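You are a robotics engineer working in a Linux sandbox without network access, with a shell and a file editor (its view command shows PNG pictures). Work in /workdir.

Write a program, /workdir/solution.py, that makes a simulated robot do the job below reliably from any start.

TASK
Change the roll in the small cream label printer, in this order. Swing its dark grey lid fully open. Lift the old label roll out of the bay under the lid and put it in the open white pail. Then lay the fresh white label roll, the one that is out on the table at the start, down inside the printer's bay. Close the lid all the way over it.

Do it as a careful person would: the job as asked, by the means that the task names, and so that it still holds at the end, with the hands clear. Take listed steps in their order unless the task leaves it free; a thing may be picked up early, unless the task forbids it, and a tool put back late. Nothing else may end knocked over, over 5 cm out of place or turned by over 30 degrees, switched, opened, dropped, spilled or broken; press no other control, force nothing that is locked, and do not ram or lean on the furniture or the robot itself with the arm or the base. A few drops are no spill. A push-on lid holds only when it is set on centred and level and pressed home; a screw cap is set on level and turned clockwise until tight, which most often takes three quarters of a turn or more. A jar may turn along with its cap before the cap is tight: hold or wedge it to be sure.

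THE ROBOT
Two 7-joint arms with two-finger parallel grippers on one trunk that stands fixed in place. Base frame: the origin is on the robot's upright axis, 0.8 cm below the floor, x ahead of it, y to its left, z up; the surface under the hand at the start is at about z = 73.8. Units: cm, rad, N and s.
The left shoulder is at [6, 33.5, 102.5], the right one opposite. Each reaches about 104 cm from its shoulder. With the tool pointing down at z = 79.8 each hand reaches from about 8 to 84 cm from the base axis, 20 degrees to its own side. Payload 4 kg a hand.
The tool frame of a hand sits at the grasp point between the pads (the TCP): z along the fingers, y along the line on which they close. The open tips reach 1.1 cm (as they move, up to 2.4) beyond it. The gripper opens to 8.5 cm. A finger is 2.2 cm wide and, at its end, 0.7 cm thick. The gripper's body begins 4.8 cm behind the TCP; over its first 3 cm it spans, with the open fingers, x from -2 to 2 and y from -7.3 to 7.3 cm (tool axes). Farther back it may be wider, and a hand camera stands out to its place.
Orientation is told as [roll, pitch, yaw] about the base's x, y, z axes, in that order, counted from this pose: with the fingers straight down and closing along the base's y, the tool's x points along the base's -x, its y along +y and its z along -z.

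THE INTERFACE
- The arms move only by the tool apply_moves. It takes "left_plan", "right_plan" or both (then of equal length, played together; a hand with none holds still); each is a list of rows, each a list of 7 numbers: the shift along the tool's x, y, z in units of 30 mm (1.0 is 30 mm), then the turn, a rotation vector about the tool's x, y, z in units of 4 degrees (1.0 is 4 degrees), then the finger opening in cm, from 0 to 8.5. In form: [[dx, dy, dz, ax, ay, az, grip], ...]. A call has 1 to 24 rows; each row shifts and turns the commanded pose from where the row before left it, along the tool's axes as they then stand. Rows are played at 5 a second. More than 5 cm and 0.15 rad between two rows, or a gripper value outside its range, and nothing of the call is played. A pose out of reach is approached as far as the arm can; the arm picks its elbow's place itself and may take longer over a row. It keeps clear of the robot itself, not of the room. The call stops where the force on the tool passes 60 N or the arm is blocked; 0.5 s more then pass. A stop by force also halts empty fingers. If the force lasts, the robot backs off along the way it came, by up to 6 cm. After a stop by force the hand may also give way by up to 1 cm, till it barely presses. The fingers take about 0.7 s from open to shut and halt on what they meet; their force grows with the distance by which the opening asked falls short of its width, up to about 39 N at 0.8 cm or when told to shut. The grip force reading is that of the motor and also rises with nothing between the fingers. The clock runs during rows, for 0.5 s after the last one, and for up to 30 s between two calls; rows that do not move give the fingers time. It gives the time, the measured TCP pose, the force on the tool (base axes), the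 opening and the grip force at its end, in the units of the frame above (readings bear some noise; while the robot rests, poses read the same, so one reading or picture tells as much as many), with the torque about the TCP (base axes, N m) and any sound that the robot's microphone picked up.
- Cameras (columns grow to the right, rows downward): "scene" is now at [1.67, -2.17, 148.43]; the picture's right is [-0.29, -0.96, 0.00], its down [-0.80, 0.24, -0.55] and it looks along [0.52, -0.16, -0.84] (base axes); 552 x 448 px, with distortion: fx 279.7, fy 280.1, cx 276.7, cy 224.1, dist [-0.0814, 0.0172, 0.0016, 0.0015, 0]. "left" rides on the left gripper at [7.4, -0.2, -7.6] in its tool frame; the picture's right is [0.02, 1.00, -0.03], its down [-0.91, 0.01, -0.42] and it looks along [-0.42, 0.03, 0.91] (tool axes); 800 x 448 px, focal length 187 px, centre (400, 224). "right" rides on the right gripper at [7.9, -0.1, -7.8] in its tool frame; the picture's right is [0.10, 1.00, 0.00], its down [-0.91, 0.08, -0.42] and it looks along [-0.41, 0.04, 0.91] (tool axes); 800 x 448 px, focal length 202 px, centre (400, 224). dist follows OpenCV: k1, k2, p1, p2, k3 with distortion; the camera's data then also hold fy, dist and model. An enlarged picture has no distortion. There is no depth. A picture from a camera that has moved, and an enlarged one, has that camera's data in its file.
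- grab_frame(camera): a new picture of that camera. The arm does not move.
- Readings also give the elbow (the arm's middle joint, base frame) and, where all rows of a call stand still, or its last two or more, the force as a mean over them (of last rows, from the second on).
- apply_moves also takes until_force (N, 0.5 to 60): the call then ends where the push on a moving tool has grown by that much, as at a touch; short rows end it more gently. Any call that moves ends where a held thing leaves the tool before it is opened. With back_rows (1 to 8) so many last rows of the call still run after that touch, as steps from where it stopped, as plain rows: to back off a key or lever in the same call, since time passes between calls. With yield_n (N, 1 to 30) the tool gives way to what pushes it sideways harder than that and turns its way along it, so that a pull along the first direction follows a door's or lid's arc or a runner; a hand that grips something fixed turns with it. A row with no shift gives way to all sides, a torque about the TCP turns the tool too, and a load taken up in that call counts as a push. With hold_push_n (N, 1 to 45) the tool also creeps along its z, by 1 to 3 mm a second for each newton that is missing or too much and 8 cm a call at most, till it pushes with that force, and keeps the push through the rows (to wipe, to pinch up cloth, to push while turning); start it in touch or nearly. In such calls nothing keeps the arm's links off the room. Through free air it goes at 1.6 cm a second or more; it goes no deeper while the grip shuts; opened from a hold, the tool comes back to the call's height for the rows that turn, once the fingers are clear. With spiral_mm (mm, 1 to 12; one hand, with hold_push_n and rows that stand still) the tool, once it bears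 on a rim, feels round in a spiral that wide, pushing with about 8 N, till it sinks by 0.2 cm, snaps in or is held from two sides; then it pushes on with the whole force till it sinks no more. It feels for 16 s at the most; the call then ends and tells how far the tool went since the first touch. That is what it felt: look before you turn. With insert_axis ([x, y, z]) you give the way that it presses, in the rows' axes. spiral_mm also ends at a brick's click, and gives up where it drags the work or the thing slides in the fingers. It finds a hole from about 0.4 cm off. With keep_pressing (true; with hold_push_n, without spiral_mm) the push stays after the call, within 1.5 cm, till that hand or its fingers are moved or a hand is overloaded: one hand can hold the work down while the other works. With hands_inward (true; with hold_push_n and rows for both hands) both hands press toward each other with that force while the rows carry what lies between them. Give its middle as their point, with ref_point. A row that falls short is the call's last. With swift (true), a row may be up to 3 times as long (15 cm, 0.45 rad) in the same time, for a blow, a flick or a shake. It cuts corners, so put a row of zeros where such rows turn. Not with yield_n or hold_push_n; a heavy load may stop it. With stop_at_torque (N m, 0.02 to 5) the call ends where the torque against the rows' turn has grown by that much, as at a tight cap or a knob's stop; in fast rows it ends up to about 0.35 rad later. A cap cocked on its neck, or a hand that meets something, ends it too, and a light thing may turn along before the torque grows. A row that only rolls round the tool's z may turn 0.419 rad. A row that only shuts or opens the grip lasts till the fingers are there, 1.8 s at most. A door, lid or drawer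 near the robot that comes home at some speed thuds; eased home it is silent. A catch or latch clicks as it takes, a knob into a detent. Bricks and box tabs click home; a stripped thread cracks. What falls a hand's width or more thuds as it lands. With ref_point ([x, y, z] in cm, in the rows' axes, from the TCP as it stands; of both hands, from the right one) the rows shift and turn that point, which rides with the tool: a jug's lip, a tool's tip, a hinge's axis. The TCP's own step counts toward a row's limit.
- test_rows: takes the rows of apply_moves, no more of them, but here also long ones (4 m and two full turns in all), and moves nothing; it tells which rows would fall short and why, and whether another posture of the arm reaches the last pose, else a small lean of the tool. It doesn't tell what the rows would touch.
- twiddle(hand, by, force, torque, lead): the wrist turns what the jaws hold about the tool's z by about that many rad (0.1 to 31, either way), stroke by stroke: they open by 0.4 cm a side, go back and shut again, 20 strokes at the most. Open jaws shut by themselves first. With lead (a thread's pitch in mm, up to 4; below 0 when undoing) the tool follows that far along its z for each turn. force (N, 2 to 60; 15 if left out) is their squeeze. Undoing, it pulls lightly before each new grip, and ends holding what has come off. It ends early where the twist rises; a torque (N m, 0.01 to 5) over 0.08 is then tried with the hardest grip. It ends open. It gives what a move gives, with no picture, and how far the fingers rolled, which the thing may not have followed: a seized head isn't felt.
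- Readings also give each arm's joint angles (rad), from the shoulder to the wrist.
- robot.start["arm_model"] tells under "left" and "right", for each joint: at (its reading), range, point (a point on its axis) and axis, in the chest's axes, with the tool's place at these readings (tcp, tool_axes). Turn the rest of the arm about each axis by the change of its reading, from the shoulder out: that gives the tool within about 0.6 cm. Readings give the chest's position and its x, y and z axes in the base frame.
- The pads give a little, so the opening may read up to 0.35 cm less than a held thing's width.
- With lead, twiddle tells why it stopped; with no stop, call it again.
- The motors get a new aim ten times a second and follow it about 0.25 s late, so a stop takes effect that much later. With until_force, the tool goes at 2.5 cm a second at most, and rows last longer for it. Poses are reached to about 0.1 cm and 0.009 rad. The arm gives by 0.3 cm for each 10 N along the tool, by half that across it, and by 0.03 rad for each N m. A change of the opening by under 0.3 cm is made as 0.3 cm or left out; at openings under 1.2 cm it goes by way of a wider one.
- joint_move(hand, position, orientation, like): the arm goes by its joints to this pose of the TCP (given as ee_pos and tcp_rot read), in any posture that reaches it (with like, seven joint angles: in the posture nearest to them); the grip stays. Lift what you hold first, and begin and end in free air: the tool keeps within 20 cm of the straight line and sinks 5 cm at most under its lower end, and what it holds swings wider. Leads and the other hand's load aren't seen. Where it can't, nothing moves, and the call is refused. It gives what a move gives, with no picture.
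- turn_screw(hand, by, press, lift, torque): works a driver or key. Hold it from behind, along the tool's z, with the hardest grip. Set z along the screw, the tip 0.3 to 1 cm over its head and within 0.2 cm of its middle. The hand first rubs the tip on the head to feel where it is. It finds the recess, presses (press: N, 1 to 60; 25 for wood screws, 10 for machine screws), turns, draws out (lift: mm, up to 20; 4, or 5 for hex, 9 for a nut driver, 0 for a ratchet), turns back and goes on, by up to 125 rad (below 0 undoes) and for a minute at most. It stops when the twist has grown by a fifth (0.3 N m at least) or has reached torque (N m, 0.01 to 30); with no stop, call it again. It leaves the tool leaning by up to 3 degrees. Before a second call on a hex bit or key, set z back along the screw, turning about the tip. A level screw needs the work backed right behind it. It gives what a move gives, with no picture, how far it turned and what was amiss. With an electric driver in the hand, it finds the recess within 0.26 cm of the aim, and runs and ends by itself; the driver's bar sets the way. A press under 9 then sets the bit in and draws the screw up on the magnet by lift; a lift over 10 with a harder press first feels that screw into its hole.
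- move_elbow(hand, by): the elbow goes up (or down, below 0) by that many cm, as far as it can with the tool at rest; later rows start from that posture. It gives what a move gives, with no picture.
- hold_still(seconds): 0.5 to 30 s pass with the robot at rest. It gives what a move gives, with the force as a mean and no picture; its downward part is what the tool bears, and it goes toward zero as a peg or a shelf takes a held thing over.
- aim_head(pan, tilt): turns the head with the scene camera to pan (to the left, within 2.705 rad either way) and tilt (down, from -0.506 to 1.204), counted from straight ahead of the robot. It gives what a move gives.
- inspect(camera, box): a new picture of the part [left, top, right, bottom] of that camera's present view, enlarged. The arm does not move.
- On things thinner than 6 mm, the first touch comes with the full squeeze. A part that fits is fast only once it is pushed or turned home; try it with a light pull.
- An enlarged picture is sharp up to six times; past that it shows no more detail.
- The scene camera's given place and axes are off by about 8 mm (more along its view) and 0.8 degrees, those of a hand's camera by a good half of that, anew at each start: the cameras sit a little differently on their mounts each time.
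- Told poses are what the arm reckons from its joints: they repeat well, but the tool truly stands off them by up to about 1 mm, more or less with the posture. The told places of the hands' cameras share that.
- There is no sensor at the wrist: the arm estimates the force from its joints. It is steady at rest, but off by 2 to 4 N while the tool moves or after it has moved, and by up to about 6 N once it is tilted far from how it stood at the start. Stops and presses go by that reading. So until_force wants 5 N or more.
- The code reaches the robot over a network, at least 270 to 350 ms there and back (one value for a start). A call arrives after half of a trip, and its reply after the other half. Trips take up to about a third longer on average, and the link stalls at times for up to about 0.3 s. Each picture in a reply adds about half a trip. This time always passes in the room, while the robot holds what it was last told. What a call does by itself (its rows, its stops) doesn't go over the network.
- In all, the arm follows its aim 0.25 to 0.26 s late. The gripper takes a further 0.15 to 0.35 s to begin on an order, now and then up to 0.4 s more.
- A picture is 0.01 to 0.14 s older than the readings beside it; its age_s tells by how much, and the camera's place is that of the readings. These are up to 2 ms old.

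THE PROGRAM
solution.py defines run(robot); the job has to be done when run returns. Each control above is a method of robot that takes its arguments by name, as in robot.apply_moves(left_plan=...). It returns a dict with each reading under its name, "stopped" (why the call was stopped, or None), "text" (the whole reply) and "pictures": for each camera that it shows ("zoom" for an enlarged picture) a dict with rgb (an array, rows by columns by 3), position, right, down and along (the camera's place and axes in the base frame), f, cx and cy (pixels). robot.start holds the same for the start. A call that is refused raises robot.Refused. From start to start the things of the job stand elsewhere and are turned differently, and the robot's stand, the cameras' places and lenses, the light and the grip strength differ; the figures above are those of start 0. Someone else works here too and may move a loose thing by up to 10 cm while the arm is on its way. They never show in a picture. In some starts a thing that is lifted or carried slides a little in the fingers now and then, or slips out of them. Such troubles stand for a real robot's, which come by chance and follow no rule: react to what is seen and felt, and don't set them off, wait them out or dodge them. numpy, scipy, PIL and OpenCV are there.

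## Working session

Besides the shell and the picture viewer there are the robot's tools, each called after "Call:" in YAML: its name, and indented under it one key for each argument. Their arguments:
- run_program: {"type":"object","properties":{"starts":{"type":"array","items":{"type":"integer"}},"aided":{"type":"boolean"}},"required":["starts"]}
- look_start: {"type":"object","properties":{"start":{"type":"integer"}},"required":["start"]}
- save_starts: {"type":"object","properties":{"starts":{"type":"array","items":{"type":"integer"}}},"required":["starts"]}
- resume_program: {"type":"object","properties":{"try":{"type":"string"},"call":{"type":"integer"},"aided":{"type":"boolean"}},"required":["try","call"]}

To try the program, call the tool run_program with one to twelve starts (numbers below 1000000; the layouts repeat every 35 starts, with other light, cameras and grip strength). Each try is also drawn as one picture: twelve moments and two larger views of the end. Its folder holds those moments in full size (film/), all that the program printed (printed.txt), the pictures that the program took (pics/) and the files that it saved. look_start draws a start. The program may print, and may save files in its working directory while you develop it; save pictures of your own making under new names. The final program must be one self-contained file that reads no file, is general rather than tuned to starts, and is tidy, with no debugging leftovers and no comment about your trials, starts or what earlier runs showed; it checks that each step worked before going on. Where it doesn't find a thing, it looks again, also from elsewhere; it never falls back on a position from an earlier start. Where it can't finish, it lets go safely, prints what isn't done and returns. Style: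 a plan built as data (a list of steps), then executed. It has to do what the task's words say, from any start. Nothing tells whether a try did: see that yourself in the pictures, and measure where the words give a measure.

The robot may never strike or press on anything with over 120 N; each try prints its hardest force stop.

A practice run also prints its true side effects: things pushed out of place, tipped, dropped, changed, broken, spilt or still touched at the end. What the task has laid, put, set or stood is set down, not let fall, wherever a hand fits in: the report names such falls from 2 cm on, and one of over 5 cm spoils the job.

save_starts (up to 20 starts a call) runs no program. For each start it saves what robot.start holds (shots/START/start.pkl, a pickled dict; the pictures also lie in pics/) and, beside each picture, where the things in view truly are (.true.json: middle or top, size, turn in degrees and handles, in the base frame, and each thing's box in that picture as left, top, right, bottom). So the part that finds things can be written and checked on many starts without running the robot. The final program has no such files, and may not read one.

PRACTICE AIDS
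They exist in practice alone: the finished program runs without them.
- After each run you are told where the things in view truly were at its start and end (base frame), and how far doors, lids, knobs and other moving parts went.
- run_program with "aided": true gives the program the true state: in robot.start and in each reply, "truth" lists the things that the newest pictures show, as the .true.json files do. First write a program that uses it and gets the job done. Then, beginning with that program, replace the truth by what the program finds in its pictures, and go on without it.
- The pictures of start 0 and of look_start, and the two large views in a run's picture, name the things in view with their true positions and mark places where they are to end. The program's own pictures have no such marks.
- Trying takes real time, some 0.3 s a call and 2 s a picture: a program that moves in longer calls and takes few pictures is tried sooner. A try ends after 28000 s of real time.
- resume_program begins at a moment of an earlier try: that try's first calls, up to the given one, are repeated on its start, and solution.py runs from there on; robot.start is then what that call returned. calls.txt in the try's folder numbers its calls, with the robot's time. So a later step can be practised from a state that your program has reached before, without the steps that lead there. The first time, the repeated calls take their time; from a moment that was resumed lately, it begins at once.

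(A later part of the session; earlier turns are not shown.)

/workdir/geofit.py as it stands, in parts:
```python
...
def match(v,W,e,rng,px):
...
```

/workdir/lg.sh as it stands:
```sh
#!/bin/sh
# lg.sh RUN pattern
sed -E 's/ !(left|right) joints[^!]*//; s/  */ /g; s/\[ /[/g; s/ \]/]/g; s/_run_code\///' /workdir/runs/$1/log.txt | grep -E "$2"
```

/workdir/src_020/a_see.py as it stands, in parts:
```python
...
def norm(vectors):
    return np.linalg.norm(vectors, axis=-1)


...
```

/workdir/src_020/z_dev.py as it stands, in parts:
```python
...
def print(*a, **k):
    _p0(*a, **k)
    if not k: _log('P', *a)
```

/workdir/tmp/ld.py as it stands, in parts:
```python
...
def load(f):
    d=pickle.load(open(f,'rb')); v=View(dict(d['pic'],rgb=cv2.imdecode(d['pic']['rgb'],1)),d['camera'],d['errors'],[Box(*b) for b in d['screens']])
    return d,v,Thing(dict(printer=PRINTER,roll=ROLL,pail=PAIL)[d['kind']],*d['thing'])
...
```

```bash
cd /workdir && ls runs | tail -3 && wc -l solution.py && grep -c "dev only" solution.py; cp -r src src_020; ./lg.sh 019_start62 ' P ' ; ./lg.sh 019_start62 '.' | awk '$1>=270 && $1<=400' | grep -v regauge | cut -c1-135 | head -60
```

```text
020_start71
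020_start79
020_start81
1112 solution.py
1
270 P Trying to lay the fresh roll in the bay: the printer isn't where it was.
372 P The roll is changed.
270 M lay_in_bay/approach/travel l [69.6 14.7 88.3] F [1 1 -1] w 5.92 74 q [0.8 0.9 1. 1.4 -0.8 0.9 0.2]
270 V 56 lay_in_bay/approach/confirmed left printer sup 0.40 [76.8 15.9 79.7] yaw 3.7 s 0.968 p 91.1
270 V 57 lay_in_bay/approach/confirmed left printer sup 0.40 [76.8 15.9 79.7] yaw 3.7 s 0.968 p 91.1
270 P Trying to lay the fresh roll in the bay: the printer isn't where it was.
272 M back_off/nudge l [69.6 14.8 93.3] F [-1 -2 -3] w 5.92 75 q [0.8 0.9 1. 1.3 -0.8 1. 0.1]
275 M find/look/travel l [52.8 17. 94.6] F [-1 -1 0] w 5.92 74 q [1.2 0.4 1. 2.2 -0.9 0.2 0.6]
275 V 58 find/look/sight left printer sup 0.79 [76.9 15.3 79.7] yaw 4.0 s 0.968 p 104.8
280 M lay_in_bay/approach/travel l [69.5 14.9 88.3] F [-1 0 -2] w 5.92 74 q [0.8 0.9 1. 1.4 -0.9 0.9 0.2]
280 V 59 lay_in_bay/approach/confirmed left printer sup 0.94 [76.8 15.3 79.7] yaw 4.0 s 0.968 p 104.8
280 V 60 lay_in_bay/approach/confirmed left printer sup 0.94 [76.8 15.3 79.7] yaw 4.0 s 0.968 p 104.8
281 M lay_in_bay/approach/go l [69.4 14.9 88.2] F [0 1 -2] w 5.92 74 q [0.8 0.9 1. 1.4 -0.8 0.9 0.2]
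284 M lay_in_bay/go l [69.1 14.7 86.7] F [1 -1 -1] w 5.92 75 q [0.8 0.9 1. 1.4 -0.9 0.9 0.2]
287 M lay_in_bay/set_down/go l [69.3 14.9 81.1] F [0 0 1] w 5.92 75 q [0.8 1. 0.9 1.4 -1. 0.8 0.2]
290 M lay_in_bay/set_down l [69.3 14.8 79.5] F [-1 -1 3] w 5.92 74 q [0.8 1. 0.9 1.4 -1. 0.7 0.3] !stopped in row 11 (left hand): the f
292 M lay_in_bay/set_down/grip l [69.2 14.8 79.5] F [-2 -1 3] w 6.36 0 q [0.8 1. 0.9 1.4 -1. 0.8 0.3]
295 M lay_in_bay/nudge l [69.1 14.7 88.8] F [0 1 -1] w 6.36 0 q [0.8 0.9 1. 1.4 -0.8 0.9 0.2]
297 M find/look/travel l [55.2 16.8 95.4] F [0 0 3] w 6.36 0 q [1. 0.3 0.7 2.2 -1. 0.1 0.7]
297 V 67 find/look/sight left printer sup 0.80 [76.9 15.3 79.7] yaw 4.0 s 0.968 p 105.1
301 M seen_in/look/travel l [64.9 15.8 95.3] F [-1 0 0] w 6.36 0 q [0.7 0.7 0.8 1.3 -0.6 1.1 0.2]
301 V 68 seen_in/look/sight left roll sup 0.92 [70.3 14.9 76.6] yaw 93.9 s 0.968 p 90.0
304 M lower_lid/swing/grip l [64.9 15.7 95.3] F [-1 1 0] w 5.29 0 q [0.7 0.7 0.8 1.3 -0.6 1.1 0.2]
306 M swing/approach/travel l [78.3 15.5 98.4] F [-1 -1 2] w 5.29 0 q [0.8 0.8 0.9 1.2 -0.7 0.7 0.]
306 V 69 swing/approach/confirmed left printer sup 0.79 [76.7 15.4 79.7] yaw 4.0 s 0.968 p 105.1
306 V 70 swing/approach/confirmed left printer sup 0.79 [76.7 15.4 79.7] yaw 4.0 s 0.968 p 105.1
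307 M swing/approach/go l [78. 15.5 98.3] F [-1 0 2] w 5.29 0 q [0.8 0.8 0.9 1.3 -0.7 0.7 0.]
311 M lower_lid/swing/go l [81.1 15.7 92.4] F [0 0 2] w 5.29 0 q [0.7 0.9 0.8 1.2 -0.7 0.6 0.1]
312 M swing/seize/grip l [81.1 15.7 92.4] F [0 3 2] w 3.84 75 q [0.7 0.9 0.8 1.2 -0.7 0.6 0.1]
318 M lower_lid/swing l [70.6 14.9 92.] F [3 0 1] w 3.84 74 q [0.9 0.8 0.9 1.5 -0.7 0.6 0.1]
319 M lower_lid/swing/grip l [70.6 14.9 92.] F [1 2 0] w 5.32 0 q [0.9 0.8 0.9 1.5 -0.7 0.6 0.1]
321 M lower_lid/swing/nudge l [67.6 14.8 98.] F [0 2 2] w 5.32 0 q [1. 0.7 1. 1.5 -0.6 0.7 0.]
323 M find/look/travel l [55. 16.9 95.5] F [-2 2 2] w 5.32 0 q [0.9 0.3 0.6 2.2 -0.6 0. 0.4]
323 V 71 find/look/sight left printer sup 0.94 [77. 15.3 79.7] yaw 3.8 s 0.968 p 50.4
326 M lower_lid/swing/grip l [55.1 16.9 95.5] F [-2 2 2] w 5.32 0 q [0.9 0.3 0.6 2.2 -0.6 0. 0.4]
328 M swing/approach/travel l [66.4 14.7 97.1] F [0 -1 2] w 5.32 0 q [1. 0.7 1. 1.6 -0.6 0.6 0.1]
328 V 72 swing/approach/confirmed left printer sup 0.89 [76.9 15.4 79.7] yaw 3.8 s 0.968 p 50.4
328 V 73 swing/approach/confirmed left printer sup 0.89 [76.9 15.4 79.7] yaw 3.8 s 0.968 p 50.4
330 M swing/approach/go l [66.4 14.6 97.2] F [1 0 2] w 5.32 0 q [1. 0.7 1. 1.6 -0.6 0.6 0.1]
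333 M lower_lid/swing/go l [69.4 15. 91.2] F [0 1 3] w 5.32 0 q [0.9 0.8 0.9 1.6 -0.7 0.5 0.1]
335 M swing/seize/grip l [69.4 14.9 91.2] F [-1 -1 5] w 3.84 74 q [0.9 0.8 0.9 1.6 -0.7 0.5 0.1]
339 M lower_lid/swing l [64.1 14.5 84.6] F [-1 -4 3] w 3.84 74 q [0.9 0.8 0.8 1.8 -0.8 0.4 0.2]
341 M lower_lid/swing/grip l [64.1 14.6 84.6] F [-1 1 2] w 5.24 0 q [0.9 0.8 0.7 1.8 -0.8 0.4 0.2]
343 M lower_lid/swing/nudge l [61.2 14.5 90.5] F [1 0 2] w 5.24 0 q [1. 0.7 0.9 1.8 -0.7 0.5 0.1]
345 M find/look/travel l [55.1 16.9 95.3] F [-1 0 3] w 5.24 0 q [0.9 0.3 0.6 2.2 -0.7 -0. 0.4]
345 V 74 find/look/sight left printer sup 0.87 [77. 15.5 79.7] yaw 4.2 s 0.968 p 7.9
348 M press_lid_home/grip l [55.1 16.9 95.3] F [-1 0 3] w 0.0 60 q [0.9 0.3 0.6 2.2 -0.7 0. 0.4]
350 M press_lid_home/approach/travel l [68.1 14.9 89.4] F [0 1 2] w 0.0 59 q [0.6 0.8 0.5 1.2 -0.3 1. -0.2]
350 V 75 press_lid_home/approach/confirmed left printer sup 0.97 [76.9 15.5 79.7] yaw 4.2 s 0.968 p 7.9
350 V 76 press_lid_home/approach/confirmed left printer sup 0.97 [76.9 15.5 79.7] yaw 4.2 s 0.968 p 7.9
352 M press_lid_home/approach/go l [68.1 14.8 89.6] F [0 1 1] w 0.0 59 q [0.6 0.8 0.5 1.2 -0.3 1. -0.2]
354 M press_lid_home/go l [68. 14.8 86.4] F [-1 2 3] w 0.0 59 q [0.6 0.8 0.5 1.2 -0.4 0.9 -0.2]
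357 M press_lid_home/press l [67.6 14.9 84.8] F [0 0 3] w 0.0 59 q [0.6 0.9 0.5 1.3 -0.4 0.9 -0.1] !heard: click !stopped in row 11 (le
359 M press_lid_home/nudge l [67.8 15. 89.8] F [1 0 0] w 0.0 59 q [0.6 0.8 0.5 1.2 -0.3 1. -0.2]
361 M press_lid_home/grip l [67.8 15. 89.8] F [1 -1 1] w 8.52 0 q [0.6 0.8 0.5 1.2 -0.3 1. -0.2]
364 M find/look/travel l [55.2 16.9 95.2] F [1 0 1] w 8.52 0 q [0.9 0.3 0.5 2.2 -0.2 0. -0.]
364 V 77 find/look/sight left printer sup 0.86 [77. 15.5 79.7] yaw 4.2 s 0.968 p 0.2
369 M park/travel l [51.8 52. 115.] F [-2 -1 1] w 8.52 0 q [0. 0.4 0.7 1.2 -0.4 1.5 0.7]
372 M park/unwind l [52.1 52. 114.9] F [2 -1 -1] w 8.52 0 q [-0.6 0.3 -0.2 1.1 0. 1.5 0.4]
372 P The roll is changed.
```

Call:
run_program:
  starts: [64,65,66,68,37,38,39,42,45,47,49,50]

```text
start 64: the program ran to its end; ended at 370 s after 191 calls; force stops 0; side effects: none; picture: runs/021_start64/film.png
truly, at the start (base frame, cm): printer lid middle [76.5, 0.5, 83.2], turned to 13.9 degrees (shut 0.0, open 105.0); label roll middle [75.4, 0.6, 76.9], turned -5.0 degrees; small pail middle [38.1, -19.4, 78.7], turned 65.0 degrees; label roll middle [48.0, 32.6, 75.1], turned 76.0 degrees; printer switch middle [67.7, 3.9, 80.2], turned to -12.0 degrees (shut -12.0, open 12.0)
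truly, at the end (base frame, cm): printer lid middle [76.2, 0.6, 81.9], turned to -0.0 degrees (shut 0.0, open 105.0); label roll middle [39.0, -19.2, 76.0], turned -168.0 degrees; small pail middle [38.1, -19.4, 78.7], turned 65.0 degrees; printer roll bay top [76.2, 0.6, 73.5], turned -94.0 degrees; sealer arm middle [85.4, -41.3, 90.6], turned to -22.0 degrees (shut -22.0, open 0.0)
truly, parts that move: printer lid turns from 0 (shut) to 105 (open) degrees: 13.9 at the start, -0 to 105 on the way, -0 at the end; printer switch turns from -12 (shut) to 12 (open) degrees: -12 at the start, -12 to -12 on the way, -12 at the end; sealer arm turns from -22 (shut) to 0 (open) degrees: -22 at the start, -22 to -22 on the way, -22 at the end; print key slides from 0 (shut) to 3 (open) mm: -0 at the start, -0 to -0 on the way, -0 at the end
The roll is changed.

start 65: the program ran to its end; ended at 362 s after 181 calls; force stops 0; side effects: none; picture: runs/021_start65/film.png
truly, at the start (base frame, cm): printer lid middle [72.9, 5.6, 84.9], turned to 19.3 degrees (shut 0.0, open 105.0); label roll middle [71.4, 5.6, 78.1], turned -4.0 degrees; small pail middle [32.7, -35.7, 79.9], turned -134.0 degrees; label roll middle [49.5, 35.1, 76.3], turned 129.0 degrees
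truly, at the end (base frame, cm): printer lid middle [72.4, 5.8, 83.1], turned to -0.0 degrees (shut 0.0, open 105.0); label roll middle [33.4, -35.7, 77.2], turned 177.0 degrees; small pail middle [32.7, -35.7, 79.9], turned -134.0 degrees; printer roll bay top [72.4, 5.8, 74.6], turned -94.0 degrees; sealer arm middle [82.5, -36.8, 92.0], turned to -22.0 degrees (shut -22.0, open 0.0)
truly, parts that move: printer lid turns from 0 (shut) to 105 (open) degrees: 19.3 at the start, -0 to 105 on the way, -0 at the end; sealer arm turns from -22 (shut) to 0 (open) degrees: -22 at the start, -22 to -22 on the way, -22 at the end; printer switch turns from -12 (shut) to 12 (open) degrees: -12 at the start, -12 to -12 on the way, -12 at the end; print key slides from 0 (shut) to 3 (open) mm: -0 at the start, -0 to -0 on the way, -0 at the end
The roll is changed.

start 66: the program ran to its end; ended at 374 s after 184 calls; force stops 0; side effects: none; picture: runs/021_start66/film.png
truly, at the start (base frame, cm): printer lid middle [79.3, 4.6, 81.4], turned to 11.9 degrees (shut 0.0, open 105.0); label roll middle [78.3, 4.7, 75.4], turned -4.0 degrees; small pail middle [43.0, -33.3, 77.2], turned 63.0 degrees; label roll middle [51.0, 19.8, 73.7], turned -148.0 degrees; printer switch middle [70.7, 7.9, 78.6], turned to -12.0 degrees (shut -12.0, open 12.0); print key middle [70.3, 2.6, 78.7], slid to -0.0 (shut 0.0, open 0.3)
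truly, at the end (base frame, cm): printer lid middle [78.9, 4.6, 80.3], turned to -0.0 degrees (shut 0.0, open 105.0); label roll middle [43.0, -33.3, 74.5], turned -180.0 degrees; small pail middle [43.0, -33.3, 77.2], turned 63.0 degrees; printer roll bay top [78.9, 4.6, 72.1], turned -94.0 degrees
truly, parts that move: printer lid turns from 0 (shut) to 105 (open) degrees: 11.9 at the start, -0 to 105 on the way, -0 at the end; printer switch turns from -12 (shut) to 12 (open) degrees: -12 at the start, -12 to -12 on the way, -12 at the end; print key slides from 0 (shut) to 3 (open) mm: -0 at the start, -0 to -0 on the way, -0 at the end; sealer arm turns from -22 (shut) to 0 (open) degrees: -22 at the start, -22 to -22 on the way, -22 at the end
The roll is changed.

start 68: the program ran to its end; ended at 361 s after 182 calls; force stops 0; side effects: none; picture: runs/021_start68/film.png
truly, at the start (base frame, cm): printer lid middle [71.4, 7.0, 81.2], turned to 12.4 degrees (shut 0.0, open 105.0); label roll middle [70.4, 6.9, 75.2], turned 3.0 degrees; small pail middle [39.3, -36.0, 76.9], turned 168.0 degrees; label roll middle [37.5, 21.1, 73.4], turned -106.0 degrees; printer switch middle [62.4, 9.1, 78.4], turned to -12.0 degrees (shut -12.0, open 12.0); print key middle [62.7, 3.9, 78.4], slid to -0.0 (shut 0.0, open 0.3)
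truly, at the end (base frame, cm): printer lid middle [71.0, 7.1, 80.1], turned to -0.0 degrees (shut 0.0, open 105.0); label roll middle [39.9, -36.0, 74.3], turned 178.0 degrees; small pail middle [39.3, -36.0, 76.9], turned 168.0 degrees; printer roll bay top [71.0, 7.1, 71.8], turned -87.0 degrees
truly, parts that move: printer lid turns from 0 (shut) to 105 (open) degrees: 12.4 at the start, -0 to 105 on the way, -0 at the end; printer switch turns from -12 (shut) to 12 (open) degrees: -12 at the start, -12 to -12 on the way, -12 at the end; print key slides from 0 (shut) to 3 (open) mm: -0 at the start, -0 to -0 on the way, -0 at the end; sealer arm turns from -22 (shut) to 0 (open) degrees: -22 at the start, -22 to -22 on the way, -22 at the end
The roll is changed.

start 37: the program ran to its end; ended at 383 s after 195 calls; force stops 1, the hardest at 60 N; side effects: none; picture: runs/021_start37/film.png
truly, at the start (base frame, cm): printer lid middle [72.0, 9.6, 84.1], turned to 10.1 degrees (shut 0.0, open 105.0); label roll middle [71.1, 9.5, 78.1], turned 2.0 degrees; small pail middle [33.0, -13.0, 79.9], turned -65.0 degrees; label roll middle [58.0, 35.8, 76.3], turned 142.0 degrees; print key middle [63.1, 6.5, 81.4], slid to -0.0 (shut 0.0, open 0.3); printer switch middle [63.0, 11.9, 81.4], turned to -12.0 degrees (shut -12.0, open 12.0)
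truly, at the end (base frame, cm): printer lid middle [71.9, 9.6, 83.1], turned to -0.0 degrees (shut 0.0, open 105.0); label roll middle [33.8, -12.7, 77.2], turned -161.0 degrees; small pail middle [33.0, -13.0, 79.9], turned -65.0 degrees; printer roll bay top [71.9, 9.6, 74.6], turned -87.0 degrees
truly, parts that move: printer lid turns from 0 (shut) to 105 (open) degrees: 10.1 at the start, -0 to 105 on the way, -0 at the end; print key slides from 0 (shut) to 3 (open) mm: -0 at the start, -0 to -0 on the way, -0 at the end; printer switch turns from -12 (shut) to 12 (open) degrees: -12 at the start, -12 to -12 on the way, -12 at the end; sealer arm turns from -22 (shut) to 0 (open) degrees: -22 at the start, -22 to -22 on the way, -22 at the end
The roll is changed.

start 38: the program ran to its end; ended at 413 s after 197 calls; force stops 0; side effects: none; picture: runs/021_start38/film.png
truly, at the start (base frame, cm): printer lid middle [78.8, 2.6, 88.1], turned to -0.0 degrees (shut 0.0, open 105.0); small pail middle [32.1, -36.2, 84.7], turned -24.0 degrees; label roll middle [37.3, 25.5, 80.9], turned 103.0 degrees; printer switch middle [70.1, 6.4, 86.3], turned to -12.0 degrees (shut -12.0, open 12.0); print key middle [69.4, 0.7, 86.3], slid to -0.0 (shut 0.0, open 0.3)
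truly, at the end (base frame, cm): printer lid middle [79.2, 2.6, 88.1], turned to -0.0 degrees (shut 0.0, open 105.0); label roll middle [32.2, -36.3, 81.8], turned 178.0 degrees; small pail middle [32.1, -36.2, 84.7], turned -24.0 degrees; printer roll bay top [79.2, 2.6, 79.1], turned -95.0 degrees; sealer arm middle [87.9, -42.5, 97.5], turned to -22.0 degrees (shut -22.0, open 0.0)
truly, parts that move: printer lid turns from 0 (shut) to 105 (open) degrees: -0 at the start, -0 to 105 on the way, -0 at the end; printer switch turns from -12 (shut) to 12 (open) degrees: -12 at the start, -12 to -12 on the way, -12 at the end; print key slides from 0 (shut) to 3 (open) mm: -0 at the start, -0 to -0 on the way, -0 at the end; sealer arm turns from -22 (shut) to 0 (open) degrees: -22 at the start, -22 to -22 on the way, -22 at the end
The roll is changed.

start 39: the program ran to its end; ended at 411 s after 193 calls; force stops 0; side effects: none; picture: runs/021_start39/film.png
truly, at the start (base frame, cm): printer lid middle [72.8, -1.7, 88.9], turned to -0.0 degrees (shut 0.0, open 105.0); small pail middle [31.8, -29.1, 85.4], turned -27.0 degrees; label roll middle [28.6, 16.1, 81.5], turned 85.0 degrees; print key middle [63.3, -3.5, 87.0], slid to -0.0 (shut 0.0, open 0.3); printer switch middle [64.0, 2.3, 87.0], turned to -12.0 degrees (shut -12.0, open 12.0); label printer middle [67.3, -1.0, 82.5], turned -96.0 degrees
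truly, at the end (base frame, cm): printer lid middle [73.1, -2.1, 88.9], turned to -0.0 degrees (shut 0.0, open 105.0); label roll middle [32.3, -28.9, 82.4], turned -175.0 degrees; small pail middle [31.8, -29.1, 85.4], turned -27.0 degrees; label roll middle [72.3, -2.0, 83.5], turned 173.0 degrees; printer roll bay top [73.1, -2.1, 79.7], turned -97.0 degrees; sealer arm middle [81.8, -47.5, 98.4], turned to -22.0 degrees (shut -22.0, open 0.0); bag sealer middle [65.6, -44.9, 83.8], turned -96.0 degrees
truly, parts that move: printer lid turns from 0 (shut) to 105 (open) degrees: -0 at the start, -0 to 105 on the way, -0 at the end; print key slides from 0 (shut) to 3 (open) mm: -0 at the start, -0 to -0 on the way, -0 at the end; printer switch turns from -12 (shut) to 12 (open) degrees: -12 at the start, -12 to -12 on the way, -12 at the end; sealer arm turns from -22 (shut) to 0 (open) degrees: -22 at the start, -22 to -22 on the way, -22 at the end
The roll is changed.

start 42: the program ran to its end; ended at 388 s after 195 calls; force stops 0; side effects: none; picture: runs/021_start42/film.png
truly, at the start (base frame, cm): printer lid middle [74.8, 16.8, 80.6], turned to -0.0 degrees (shut 0.0, open 105.0); small pail middle [44.2, -18.0, 77.5], turned 39.0 degrees; label roll middle [60.4, 37.1, 74.0], turned 147.0 degrees; printer switch middle [66.3, 18.5, 79.0], turned to -12.0 degrees (shut -12.0, open 12.0)
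truly, at the end (base frame, cm): printer lid middle [75.3, 17.2, 80.6], turned to -0.0 degrees (shut 0.0, open 105.0); label roll middle [44.8, -17.8, 74.9], turned -168.0 degrees; small pail middle [44.2, -18.0, 77.5], turned 39.0 degrees; printer roll bay top [75.3, 17.2, 72.4], turned -83.0 degrees
truly, parts that move: printer lid turns from 0 (shut) to 105 (open) degrees: -0 at the start, -0 to 105 on the way, -0 at the end; printer switch turns from -12 (shut) to 12 (open) degrees: -12 at the start, -12 to -12 on the way, -12 at the end; print key slides from 0 (shut) to 3 (open) mm: -0 at the start, -0 to -0 on the way, -0 at the end; sealer arm turns from -22 (shut) to 0 (open) degrees: -22 at the start, -22 to -22 on the way, -22 at the end
The roll is changed.

start 45: the program ran to its end; ended at 432 s after 204 calls; force stops 0; side effects: none; picture: runs/021_start45/film.png
truly, at the start (base frame, cm): printer lid middle [77.8, -1.8, 92.3], turned to -0.0 degrees (shut 0.0, open 105.0); small pail middle [37.7, -50.0, 88.7], turned -8.0 degrees; label roll middle [45.1, 20.1, 84.7], turned -39.0 degrees; printer switch middle [68.7, 2.2, 90.4], turned to -12.0 degrees (shut -12.0, open 12.0); print key middle [68.0, -3.8, 90.4], slid to -0.0 (shut 0.0, open 0.3)
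truly, at the end (base frame, cm): printer lid middle [78.2, -1.9, 92.3], turned to -0.0 degrees (shut 0.0, open 105.0); label roll middle [38.2, -50.1, 85.6], turned 166.0 degrees; small pail middle [37.7, -50.0, 88.7], turned -8.0 degrees; label roll middle [77.8, -1.8, 86.8], turned -5.0 degrees; sealer arm middle [87.2, -48.8, 102.0], turned to -22.0 degrees (shut -22.0, open 0.0)
truly, parts that move: printer lid turns from 0 (shut) to 105 (open) degrees: -0 at the start, -0 to 105 on the way, -0 at the end; printer switch turns from -12 (shut) to 12 (open) degrees: -12 at the start, -12 to -12 on the way, -12 at the end; print key slides from 0 (shut) to 3 (open) mm: -0 at the start, -0 to -0 on the way, -0 at the end; sealer arm turns from -22 (shut) to 0 (open) degrees: -22 at the start, -22 to -22 on the way, -22 at the end
The roll is changed.

start 47: the program ran to its end; ended at 374 s after 188 calls; force stops 0; side effects: none; picture: runs/021_start47/film.png
truly, at the start (base frame, cm): printer lid middle [79.4, 4.1, 80.1], turned to 9.7 degrees (shut 0.0, open 105.0); label roll middle [78.5, 4.1, 74.4], turned -1.0 degrees; small pail middle [40.9, -39.4, 76.1], turned -31.0 degrees; label roll middle [42.8, 30.4, 72.7], turned 20.0 degrees
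truly, at the end (base frame, cm): printer lid middle [79.2, 4.3, 79.2], turned to -0.0 degrees (shut 0.0, open 105.0); label roll middle [40.8, -39.4, 73.5], turned 176.0 degrees; small pail middle [40.9, -39.4, 76.1], turned -31.0 degrees; printer roll bay top [79.2, 4.3, 71.1], turned -92.0 degrees
truly, parts that move: printer lid turns from 0 (shut) to 105 (open) degrees: 9.7 at the start, -0 to 105 on the way, -0 at the end; printer switch turns from -12 (shut) to 12 (open) degrees: -12 at the start, -12 to -12 on the way, -12 at the end; print key slides from 0 (shut) to 3 (open) mm: -0 at the start, -0 to -0 on the way, -0 at the end; sealer arm turns from -22 (shut) to 0 (open) degrees: -22 at the start, -22 to -22 on the way, -22 at the end
The roll is changed.

start 49: the program ran to its end; ended at 396 s after 194 calls; force stops 0; side effects: none; picture: runs/021_start49/film.png
truly, at the start (base frame, cm): printer lid middle [71.4, 9.1, 92.1], turned to -0.0 degrees (shut 0.0, open 105.0); small pail middle [33.6, -7.5, 88.6], turned 170.0 degrees; label roll middle [54.4, 22.2, 84.6], turned 78.0 degrees; print key middle [62.1, 5.7, 90.3], slid to -0.0 (shut 0.0, open 0.3); printer switch middle [61.9, 11.6, 90.2], turned to -12.0 degrees (shut -12.0, open 12.0); label printer middle [65.8, 8.8, 85.6], turned -87.0 degrees
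truly, at the end (base frame, cm): printer lid middle [71.5, 9.1, 92.1], turned to -0.0 degrees (shut 0.0, open 105.0); label roll middle [34.0, -7.4, 85.5], turned -158.0 degrees; small pail middle [33.6, -7.5, 88.6], turned 170.0 degrees; sealer arm middle [87.7, -35.5, 101.8], turned to -22.0 degrees (shut -22.0, open 0.0)
truly, parts that move: printer lid turns from 0 (shut) to 105 (open) degrees: -0 at the start, -0 to 105 on the way, -0 at the end; print key slides from 0 (shut) to 3 (open) mm: -0 at the start, -0 to -0 on the way, -0 at the end; printer switch turns from -12 (shut) to 12 (open) degrees: -12 at the start, -12 to -12 on the way, -12 at the end; sealer arm turns from -22 (shut) to 0 (open) degrees: -22 at the start, -22 to -22 on the way, -22 at the end
The roll is changed.

start 50: the program ran to its end; ended at 406 s after 196 calls; force stops 0; side effects: none; picture: runs/021_start50/film.png
truly, at the start (base frame, cm): printer lid middle [78.6, 4.2, 79.4], turned to -0.0 degrees (shut 0.0, open 105.0); small pail middle [40.3, -25.3, 76.3], turned 103.0 degrees; label roll middle [46.4, 21.0, 72.9], turned 46.0 degrees; printer switch middle [70.5, 7.0, 77.8], turned to -12.0 degrees (shut -12.0, open 12.0); print key middle [70.3, 1.8, 77.8], slid to -0.0 (shut 0.0, open 0.3); label printer middle [73.7, 4.3, 73.8], turned -92.0 degrees
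truly, at the end (base frame, cm): printer lid middle [78.8, 4.5, 79.4], turned to -0.0 degrees (shut 0.0, open 105.0); label roll middle [40.3, -25.4, 73.7], turned -173.0 degrees; small pail middle [40.3, -25.3, 76.3], turned 103.0 degrees; printer roll bay top [78.8, 4.5, 71.3], turned -89.0 degrees
truly, parts that move: printer lid turns from 0 (shut) to 105 (open) degrees: -0 at the start, -0 to 105 on the way, -0 at the end; printer switch turns from -12 (shut) to 12 (open) degrees: -12 at the start, -12 to -12 on the way, -12 at the end; print key slides from 0 (shut) to 3 (open) mm: -0 at the start, -0 to -0 on the way, -0 at the end; sealer arm turns from -22 (shut) to 0 (open) degrees: -22 at the start, -22 to -22 on the way, -22 at the end
The roll is changed.
```

```bash
cd /workdir && python3 dist.py '021*'; ./lg.sh 021_start37 'press' | cut -c1-200; cat > qs.py <<'E'
import re,glob,sys,numpy as np,collections
np.set_printoptions(precision=1,suppress=True)
D=collections.defaultdict(list)
for f in sorted(sum([glob.glob(f'runs/{p}/log.txt') for p in sys.argv[1:]],[])):
    for l in open(f):
        m=re.match(r'\d+ M (\S+) (\w) \[(.*?)\] F \[(.*?)\].* q \[(.*?)\](.*)',l)
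        if m:
            D[(m[1].replace('_run_code/',''),m[2])].append((np.array(m[5].split(),float),np.linalg.norm(np.array(m[4].split(),float)),f[5:-8]))
            if 'reach' in m[6] or 'block' in m[6]: print(f[5:-8],l[:60],m[6][:110])
for k,v in sorted(D.items()):
    q=np.array([x[0] for x in v]); F=max(v,key=lambda x:x[1])
    lim=np.array([3.05,2.2,3.05,2.53,3.05,2.04,3.05]); mar=(lim-abs(q)).min(0)
    if mar.min()<0.25 or q[:,5].min()<0.1 or F[1]>9: print(*k,'margin',mar,'q6',q[:,5].min(),'F %.0f'%F[1],F[2])
E
python3 qs.py '020*' '021*'
```

```text
021_start37 roll spot 0.84 d=0.1 pail spot 0.74 d=0.1 printer d=0.2 [-0.1  0.  -3. ] 0.97 [ 0.6  0.  -2.8] 0.93 P: 0
021_start38 roll spot 0.93 d=0.4 pail spot 0.87 d=0.2 printer d=0.4 [-0.3  0.1 -2.8] 0.98 [ 1.1  0.  -2.6] 0.92 P: 0
021_start39 roll spot 0.94 d=0.2 pail spot 0.89 d=0.3 printer d=0.5 [-0.2  0.  -2.9] 0.93 [ 1.4 -0.1 -3.1] 0.92 P: 0
021_start42 roll spot 0.86 d=0.1 pail spot 0.87 d=0.1 printer d=0.8 [-0.4  0.  -3. ] 0.97 [ 0.6  0.2 -3. ] 0.91 P: 0
021_start45 roll spot 0.90 d=0.1 pail spot 0.85 d=0.3 printer d=0.4 [-0.1  0.  -2.9] 0.94 [ 0.9  0.  -2.6] 0.76 P: 0
021_start47 roll spot 0.93 d=0.1 pail spot 0.84 d=0.1 printer d=0.4 [-0.4  0.  -3. ] 0.98 [ 0.8 -0.1 -2.9] 0.93 P: 0
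021_start49 roll spot 0.86 d=0.1 pail spot 0.76 d=0.1 printer d=0.2 [-0.2 -0.2 -3. ] 0.97 [ 0.6 -0.1 -2.6] 0.90 P: 0
021_start50 roll spot 0.92 d=0.2 pail spot 0.86 d=0.1 printer d=0.7 [-0.2 -0.1 -2.9] 0.97 [ 0.7  0.1 -2.8] 0.92 P: 0
021_start64 roll spot 0.92 d=0.1 pail spot 0.84 d=0.1 printer d=0.4 [-0.1  0.  -3. ] 0.98 [ 0.9 -0.1 -3. ] 0.92 P: 0
021_start65 roll spot 0.91 d=0.2 pail spot 0.86 d=0.4 printer d=0.4 [-0.1  0.  -3.1] 0.97 [ 0.7  0.  -3.4] 0.92 P: 0
021_start66 roll spot 0.86 d=0.2 pail spot 0.88 d=0.2 printer d=0.1 [-0.3  0.  -2.9] 0.96 [ 0.6  0.  -2.9] 0.86 P: 0
021_start68 roll spot 0.92 d=0.1 pail spot 0.88 d=0.2 printer d=0.2 [ 0.   0.  -2.9] 0.96 [ 1.   0.  -2.8] 0.93 P: 0
357 M press_lid_home/grip l [55.5 12.1 96.6] F [-3 0 1] w 0.0 71 q [1. 0.3 0.6 2.1 0.4 0.1 -0.7]
359 M press_lid_home/approach/travel l [68.6 9.4 91.1] F [0 -1 1] w 0.0 70 q [0.5 0.8 0.2 1.1 -0. 1.1 -0.4]
359 V 77 press_lid_home/approach/confirmed left printer sup 0.98 [77.6 9.8 81.3] yaw 2.6 s 0.972 p 7.3
359 V 78 press_lid_home/approach/confirmed left printer sup 0.98 [77.6 9.8 81.3] yaw 2.6 s 0.972 p 7.3
361 M press_lid_home/approach/go l [68.6 9.4 91.] F [-1 0 0] w 0.0 70 q [0.5 0.8 0.2 1.1 -0. 1.1 -0.4]
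363 M press_lid_home/go l [68.6 9.4 88.1] F [-2 -1 2] w 0.0 70 q [0.5 0.9 0.2 1.1 -0. 1. -0.4]
366 M press_lid_home/press l [68.3 9.4 86.8] F [-1 0 5] w 0.0 79 q [0.5 0.9 0.2 1.1 -0. 1. -0.4] !stopped in row 10 (left hand): the force on the tool changed by as much as was asked; the commanded 
368 M press_lid_home/press l [68.2 9.5 86.4] F [-4 0 3] w 0.0 79 q [0.5 0.9 0.2 1.2 -0. 0.9 -0.4] !heard: click !stops so far: 1, the hardest at 60 N !stopped in row 9 (left hand): the force on the to
370 M press_lid_home/nudge l [68.2 9.4 91.4] F [0 1 1] w 0.0 70 q [0.5 0.8 0.2 1.1 -0. 1. -0.4] !stops so far: 1, the hardest at 60 N
372 M press_lid_home/grip l [68.2 9.4 91.3] F [0 1 1] w 8.51 0 q [0.5 0.8 0.2 1.1 -0. 1. -0.4] !stops so far: 1, the hardest at 60 N
find/look/travel l margin [1.5 1.6 1.9 0.4 2.  0.6 1.7] q6 -0.1 F 6 021_start42
find/look/travel r margin [2.2 1.2 2.4 0.6 2.1 0.2 1.9] q6 0.4 F 5 020_start55
grab/seize/grip l margin [1.7 0.7 1.9 0.2 1.8 0.7 0. ] q6 0.0 F 7 020_start71
lower_lid/swing/grip l margin [1.7 1.3 2.2 0.4 2.3 0.6 2.1] q6 -0.0 F 5 020_start56
press_lid_home/grip l margin [1.7 1.2 2.2 0.4 2.3 0.7 2.1] q6 -0.1 F 5 021_start42
raise_lid/swing l margin [2.4 1.1 2.8 1.1 2.4 1.  2.2] q6 0.5 F 9 021_start68
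raise_lid/swing/grip l margin [1.9 1.1 2.3 0.4 2.2 1.1 1.9] q6 -0.1 F 4 021_start37
set_in_pail/go r margin [2.6 1.7 2.4 0.2 2.8 0.8 2.4] q6 0.6 F 4 021_start42
set_in_pail/set_down r margin [2.5 1.5 2.5 0.  2.5 1.3 2.2] q6 0.1 F 3 021_start45
set_in_pail/set_down/go r margin [2.6 1.6 2.4 0.  2.5 1.1 2.2] q6 0.2 F 4 021_start65
set_in_pail/set_down/grip r margin [2.5 1.5 2.5 0.  2.5 1.3 2.2] q6 0.1 F 3 021_start38
take l margin [1.7 1.5 2.1 0.2 2.2 1.2 2.3] q6 0.0 F 4 021_start37
take/go l margin [1.6 1.5 2.1 0.2 2.3 1.1 2.3] q6 0.0 F 4 020_start53
take/grip l margin [1.5 1.5 1.9 0.2 2.3 0.6 2.3] q6 0.0 F 5 021_start68
take/tip_over/go l margin [1.9 0.7 1.9 0.3 1.8 0.7 0. ] q6 0.4 F 6 020_start81
tip_over/approach/go l margin [1.8 0.8 1.8 0.3 2.  0.6 0.1] q6 0.6 F 6 020_start56
tip_over/approach/travel l margin [1.8 0.8 1.8 0.4 2.  0.6 0.1] q6 0.6 F 6 020_start71
unlatch_lid l margin [1.6 0.6 1.6 0.3 0.3 0.7 0.4] q6 -0.9 F 7 021_start42
unlatch_lid/approach/go l margin [1.6 0.8 1.6 0.4 0.6 1.2 1.7] q6 -0.6 F 7 021_start42
unlatch_lid/approach/travel l margin [1.6 0.8 1.6 0.4 0.6 1.2 1.7] q6 -0.6 F 7 021_start42
unlatch_lid/go l margin [1.7 0.7 1.7 0.5 0.5 1.2 1.6] q6 -0.6 F 5 021_start42
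unlatch_lid/grip l margin [2.2 1.7 2.5 0.4 2.3 0.4 2. ] q6 -0.0 F 4 021_start42
```

```bash
cd /workdir && grep -h "take/tip_over/go" runs/02[01]*/log.txt | python3 -c "
import sys,re,numpy as np
R=[]
for l in sys.stdin:
    m=re.match(r'\d+ M (\S+) (\w) \[(.*?)\] F.* q \[(.*?)\]',l); p=np.array(m[3].split(),float); R.append((round(np.degrees(np.arctan2(p[1]-33.5,p[0]-6))),p[:2].tolist(),m[4]))
for r in sorted(R)[::2]: print(*r)"; grep -h "set_in_pail/set_down r" runs/02[01]*/log.txt | cut -c1-130 | sed 's/  */ /g' | sort -k5 | head -5
```

```text
-41 [30.9, 12.1] -0.3  0.9 -0.3  2.2 -0.9  0.8  2.9
-29 [43.3, 12.5] -0.4  0.9 -0.3  2.1 -1.2  0.8  2.8
-21 [37.6, 21.3] -0.9  1.3 -0.7  2.1 -0.4  0.4  2.4
-19 [45.1, 20.2] -0.6  0.8 -0.4  2.  -0.9  0.9  2.6
-17 [51.0, 19.8] -0.9  1.5 -1.1  1.7  0.4  0.7  1.6
-14 [37.4, 25.6] -0.7  0.9 -0.2  2.1 -0.9  0.9  2.9
-13 [55.9, 22.2] -0.8  1.2 -0.9  1.6 -0.2  0.9  1.9
-7 [55.3, 27.6] -0.8  1.2 -0.8  1.5 -0.2  1.   2. 
-3 [50.7, 30.8] -1.   1.4 -0.9  1.6  0.1  0.9  1.9
0 [41.4, 33.4] -1.1  1.3 -0.7  1.8 -0.1  0.8  2.2
3 [58.0, 35.9] -0.9  1.4 -0.8  1.2 -0.   1.2  2. 
4 [60.5, 37.0] -0.8  1.5 -0.9  1.1  0.   1.2  2. 
201 M set_in_pail/set_down r [ 28.8 -43.2 87.7] F [2 0 0] w 6.59 36 q [-0.3 0.1 0.2 2.5 -0.1 0.5 0.4] !stopped in row 12 (ri
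180 M set_in_pail/set_down r [ 31. -23.9 86.2] F [ 0 -1 2] w 6.37 49 q [ 0.3 0.2 -0.1 2.4 0.1 0.4 -0.3] !stopped in row 13 
194 M set_in_pail/set_down r [ 31.9 -50.8 88.1] F [-1 1 0] w 6.55 53 q [-0.3 0.2 0.4 2.3 -0.2 0.6 0.6] !stopped in row 12 
225 M set_in_pail/set_down r [ 32.2 -28.9 85.3] F [-1 1 0] w 6.48 33 q [ 0.2 0.2 0. 2.4 -0. 0.4 -0.1] !stopped in row 12 
225 M set_in_pail/set_down r [ 32.5 -46.9 86.2] F [1 1 0] w 6.4 66 q [-0.4 0.2 0.1 2.3 -0.1 0.5 0.4] !stopped in row 12 (rig
```

```bash
cd /workdir && python3 - <<'E'
import json,glob,numpy as np
R=[]
for n in range(35):
    T={}
    for f in glob.glob(f'shots/{n}/pics/*.true.json'):
        d=json.load(open(f)); d=d if isinstance(d,list) else d.get('things',d)
        for x in d:
            c=x.get('centre')
            if x['name']=='small pail': T['pail']=c; T['s']=x['size'][2]/13.54
            if x['name']=='label roll' and abs(x.get('tilt',0))<20: T['roll']=c
            if x['name']=='printer lid': T['pv']=x['pivot']
    if 'pail' in T:
        p=np.array(T['pail']); s=T['s']; tab=p[2]-6.77*s
        lv=np.hypot(p[0]-6,p[1]+33.5)-2.5; dz=tab+4.28*s+2.9+30.8-102.5
        R.append((round(float(np.hypot(lv,dz)),1),n,round(s,3),p[:2].round().tolist(),np.round(T.get('roll',[0,0])[:2]).tolist(),np.round(T.get('pv',[0,0])[:2]).tolist()))
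for r in sorted(R,key=lambda r:r[2]): print(*r)
E
```

```text
45.7 5 0.931 [40.0, -0.0] [47.0, 40.0] [77.0, 18.0]
33.3 12 0.931 [41.0, -39.0] [43.0, 30.0] [84.0, 4.0]
33.2 15 0.931 [40.0, -25.0] [46.0, 21.0] [84.0, 4.0]
42.8 6 0.938 [47.0, -15.0] [64.0, 27.0] [86.0, 6.0]
39.2 7 0.938 [44.0, -18.0] [60.0, 37.0] [80.0, 17.0]
36.8 19 0.938 [45.0, -31.0] [53.0, 13.0] [85.0, -0.0]
39.3 23 0.945 [45.0, -21.0] [55.0, 37.0] [84.0, 5.0]
35.0 31 0.945 [43.0, -33.0] [51.0, 20.0] [84.0, 4.0]
31.4 33 0.945 [39.0, -36.0] [38.0, 21.0] [76.0, 7.0]
27.1 17 0.953 [31.0, -20.0] [62.0, 13.0] [76.0, 1.0]
42.3 26 0.953 [42.0, -8.0] [42.0, 33.0] [81.0, 5.0]
33.3 24 0.96 [36.0, -16.0] [40.0, 19.0] [79.0, 1.0]
28.5 27 0.96 [33.0, -20.0] [29.0, 25.0] [77.0, 15.0]
27.8 28 0.96 [34.0, -27.0] [51.0, 31.0] [82.0, 4.0]
33.4 29 0.96 [38.0, -19.0] [48.0, 33.0] [82.0, 0.0]
33.9 0 0.968 [36.0, -15.0] [58.0, 17.0] [80.0, -1.0]
32.6 2 0.968 [33.0, -13.0] [58.0, 36.0] [77.0, 10.0]
27.9 16 0.968 [35.0, -37.0] [36.0, 14.0] [76.0, 13.0]
25.8 30 0.982 [33.0, -36.0] [50.0, 35.0] [78.0, 5.0]
27.2 3 1.034 [32.0, -36.0] [37.0, 26.0] [85.0, 2.0]
30.5 18 1.034 [32.0, -47.0] [43.0, 12.0] [78.0, 2.0]
27.7 20 1.034 [30.0, -24.0] [31.0, 12.0] [80.0, -0.0]
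27.5 4 1.049 [32.0, -29.0] [29.0, 16.0] [79.0, -2.0]
31.2 8 1.049 [35.0, -38.0] [55.0, 16.0] [82.0, -1.0]
31.7 22 1.049 [34.0, -22.0] [56.0, 22.0] [82.0, -4.0]
30.4 13 1.056 [34.0, -30.0] [42.0, 19.0] [81.0, 0.0]
39.4 32 1.056 [43.0, -22.0] [33.0, 18.0] [83.0, 14.0]
31.8 1 1.064 [35.0, -35.0] [61.0, 18.0] [87.0, -7.0]
39.4 14 1.064 [34.0, -8.0] [54.0, 22.0] [78.0, 9.0]
32.5 21 1.064 [32.0, -51.0] [55.0, 28.0] [82.0, -0.0]
31.7 34 1.064 [35.0, -37.0] [41.0, 31.0] [81.0, 6.0]
27.4 9 1.071 [28.0, -43.0] [36.0, 29.0] [82.0, 5.0]
30.3 11 1.071 [34.0, -35.0] [44.0, 38.0] [84.0, 12.0]
37.4 10 1.078 [38.0, -50.0] [45.0, 20.0] [84.0, -2.0]
30.1 25 1.078 [28.0, -48.0] [50.0, 32.0] [79.0, -1.0]
```

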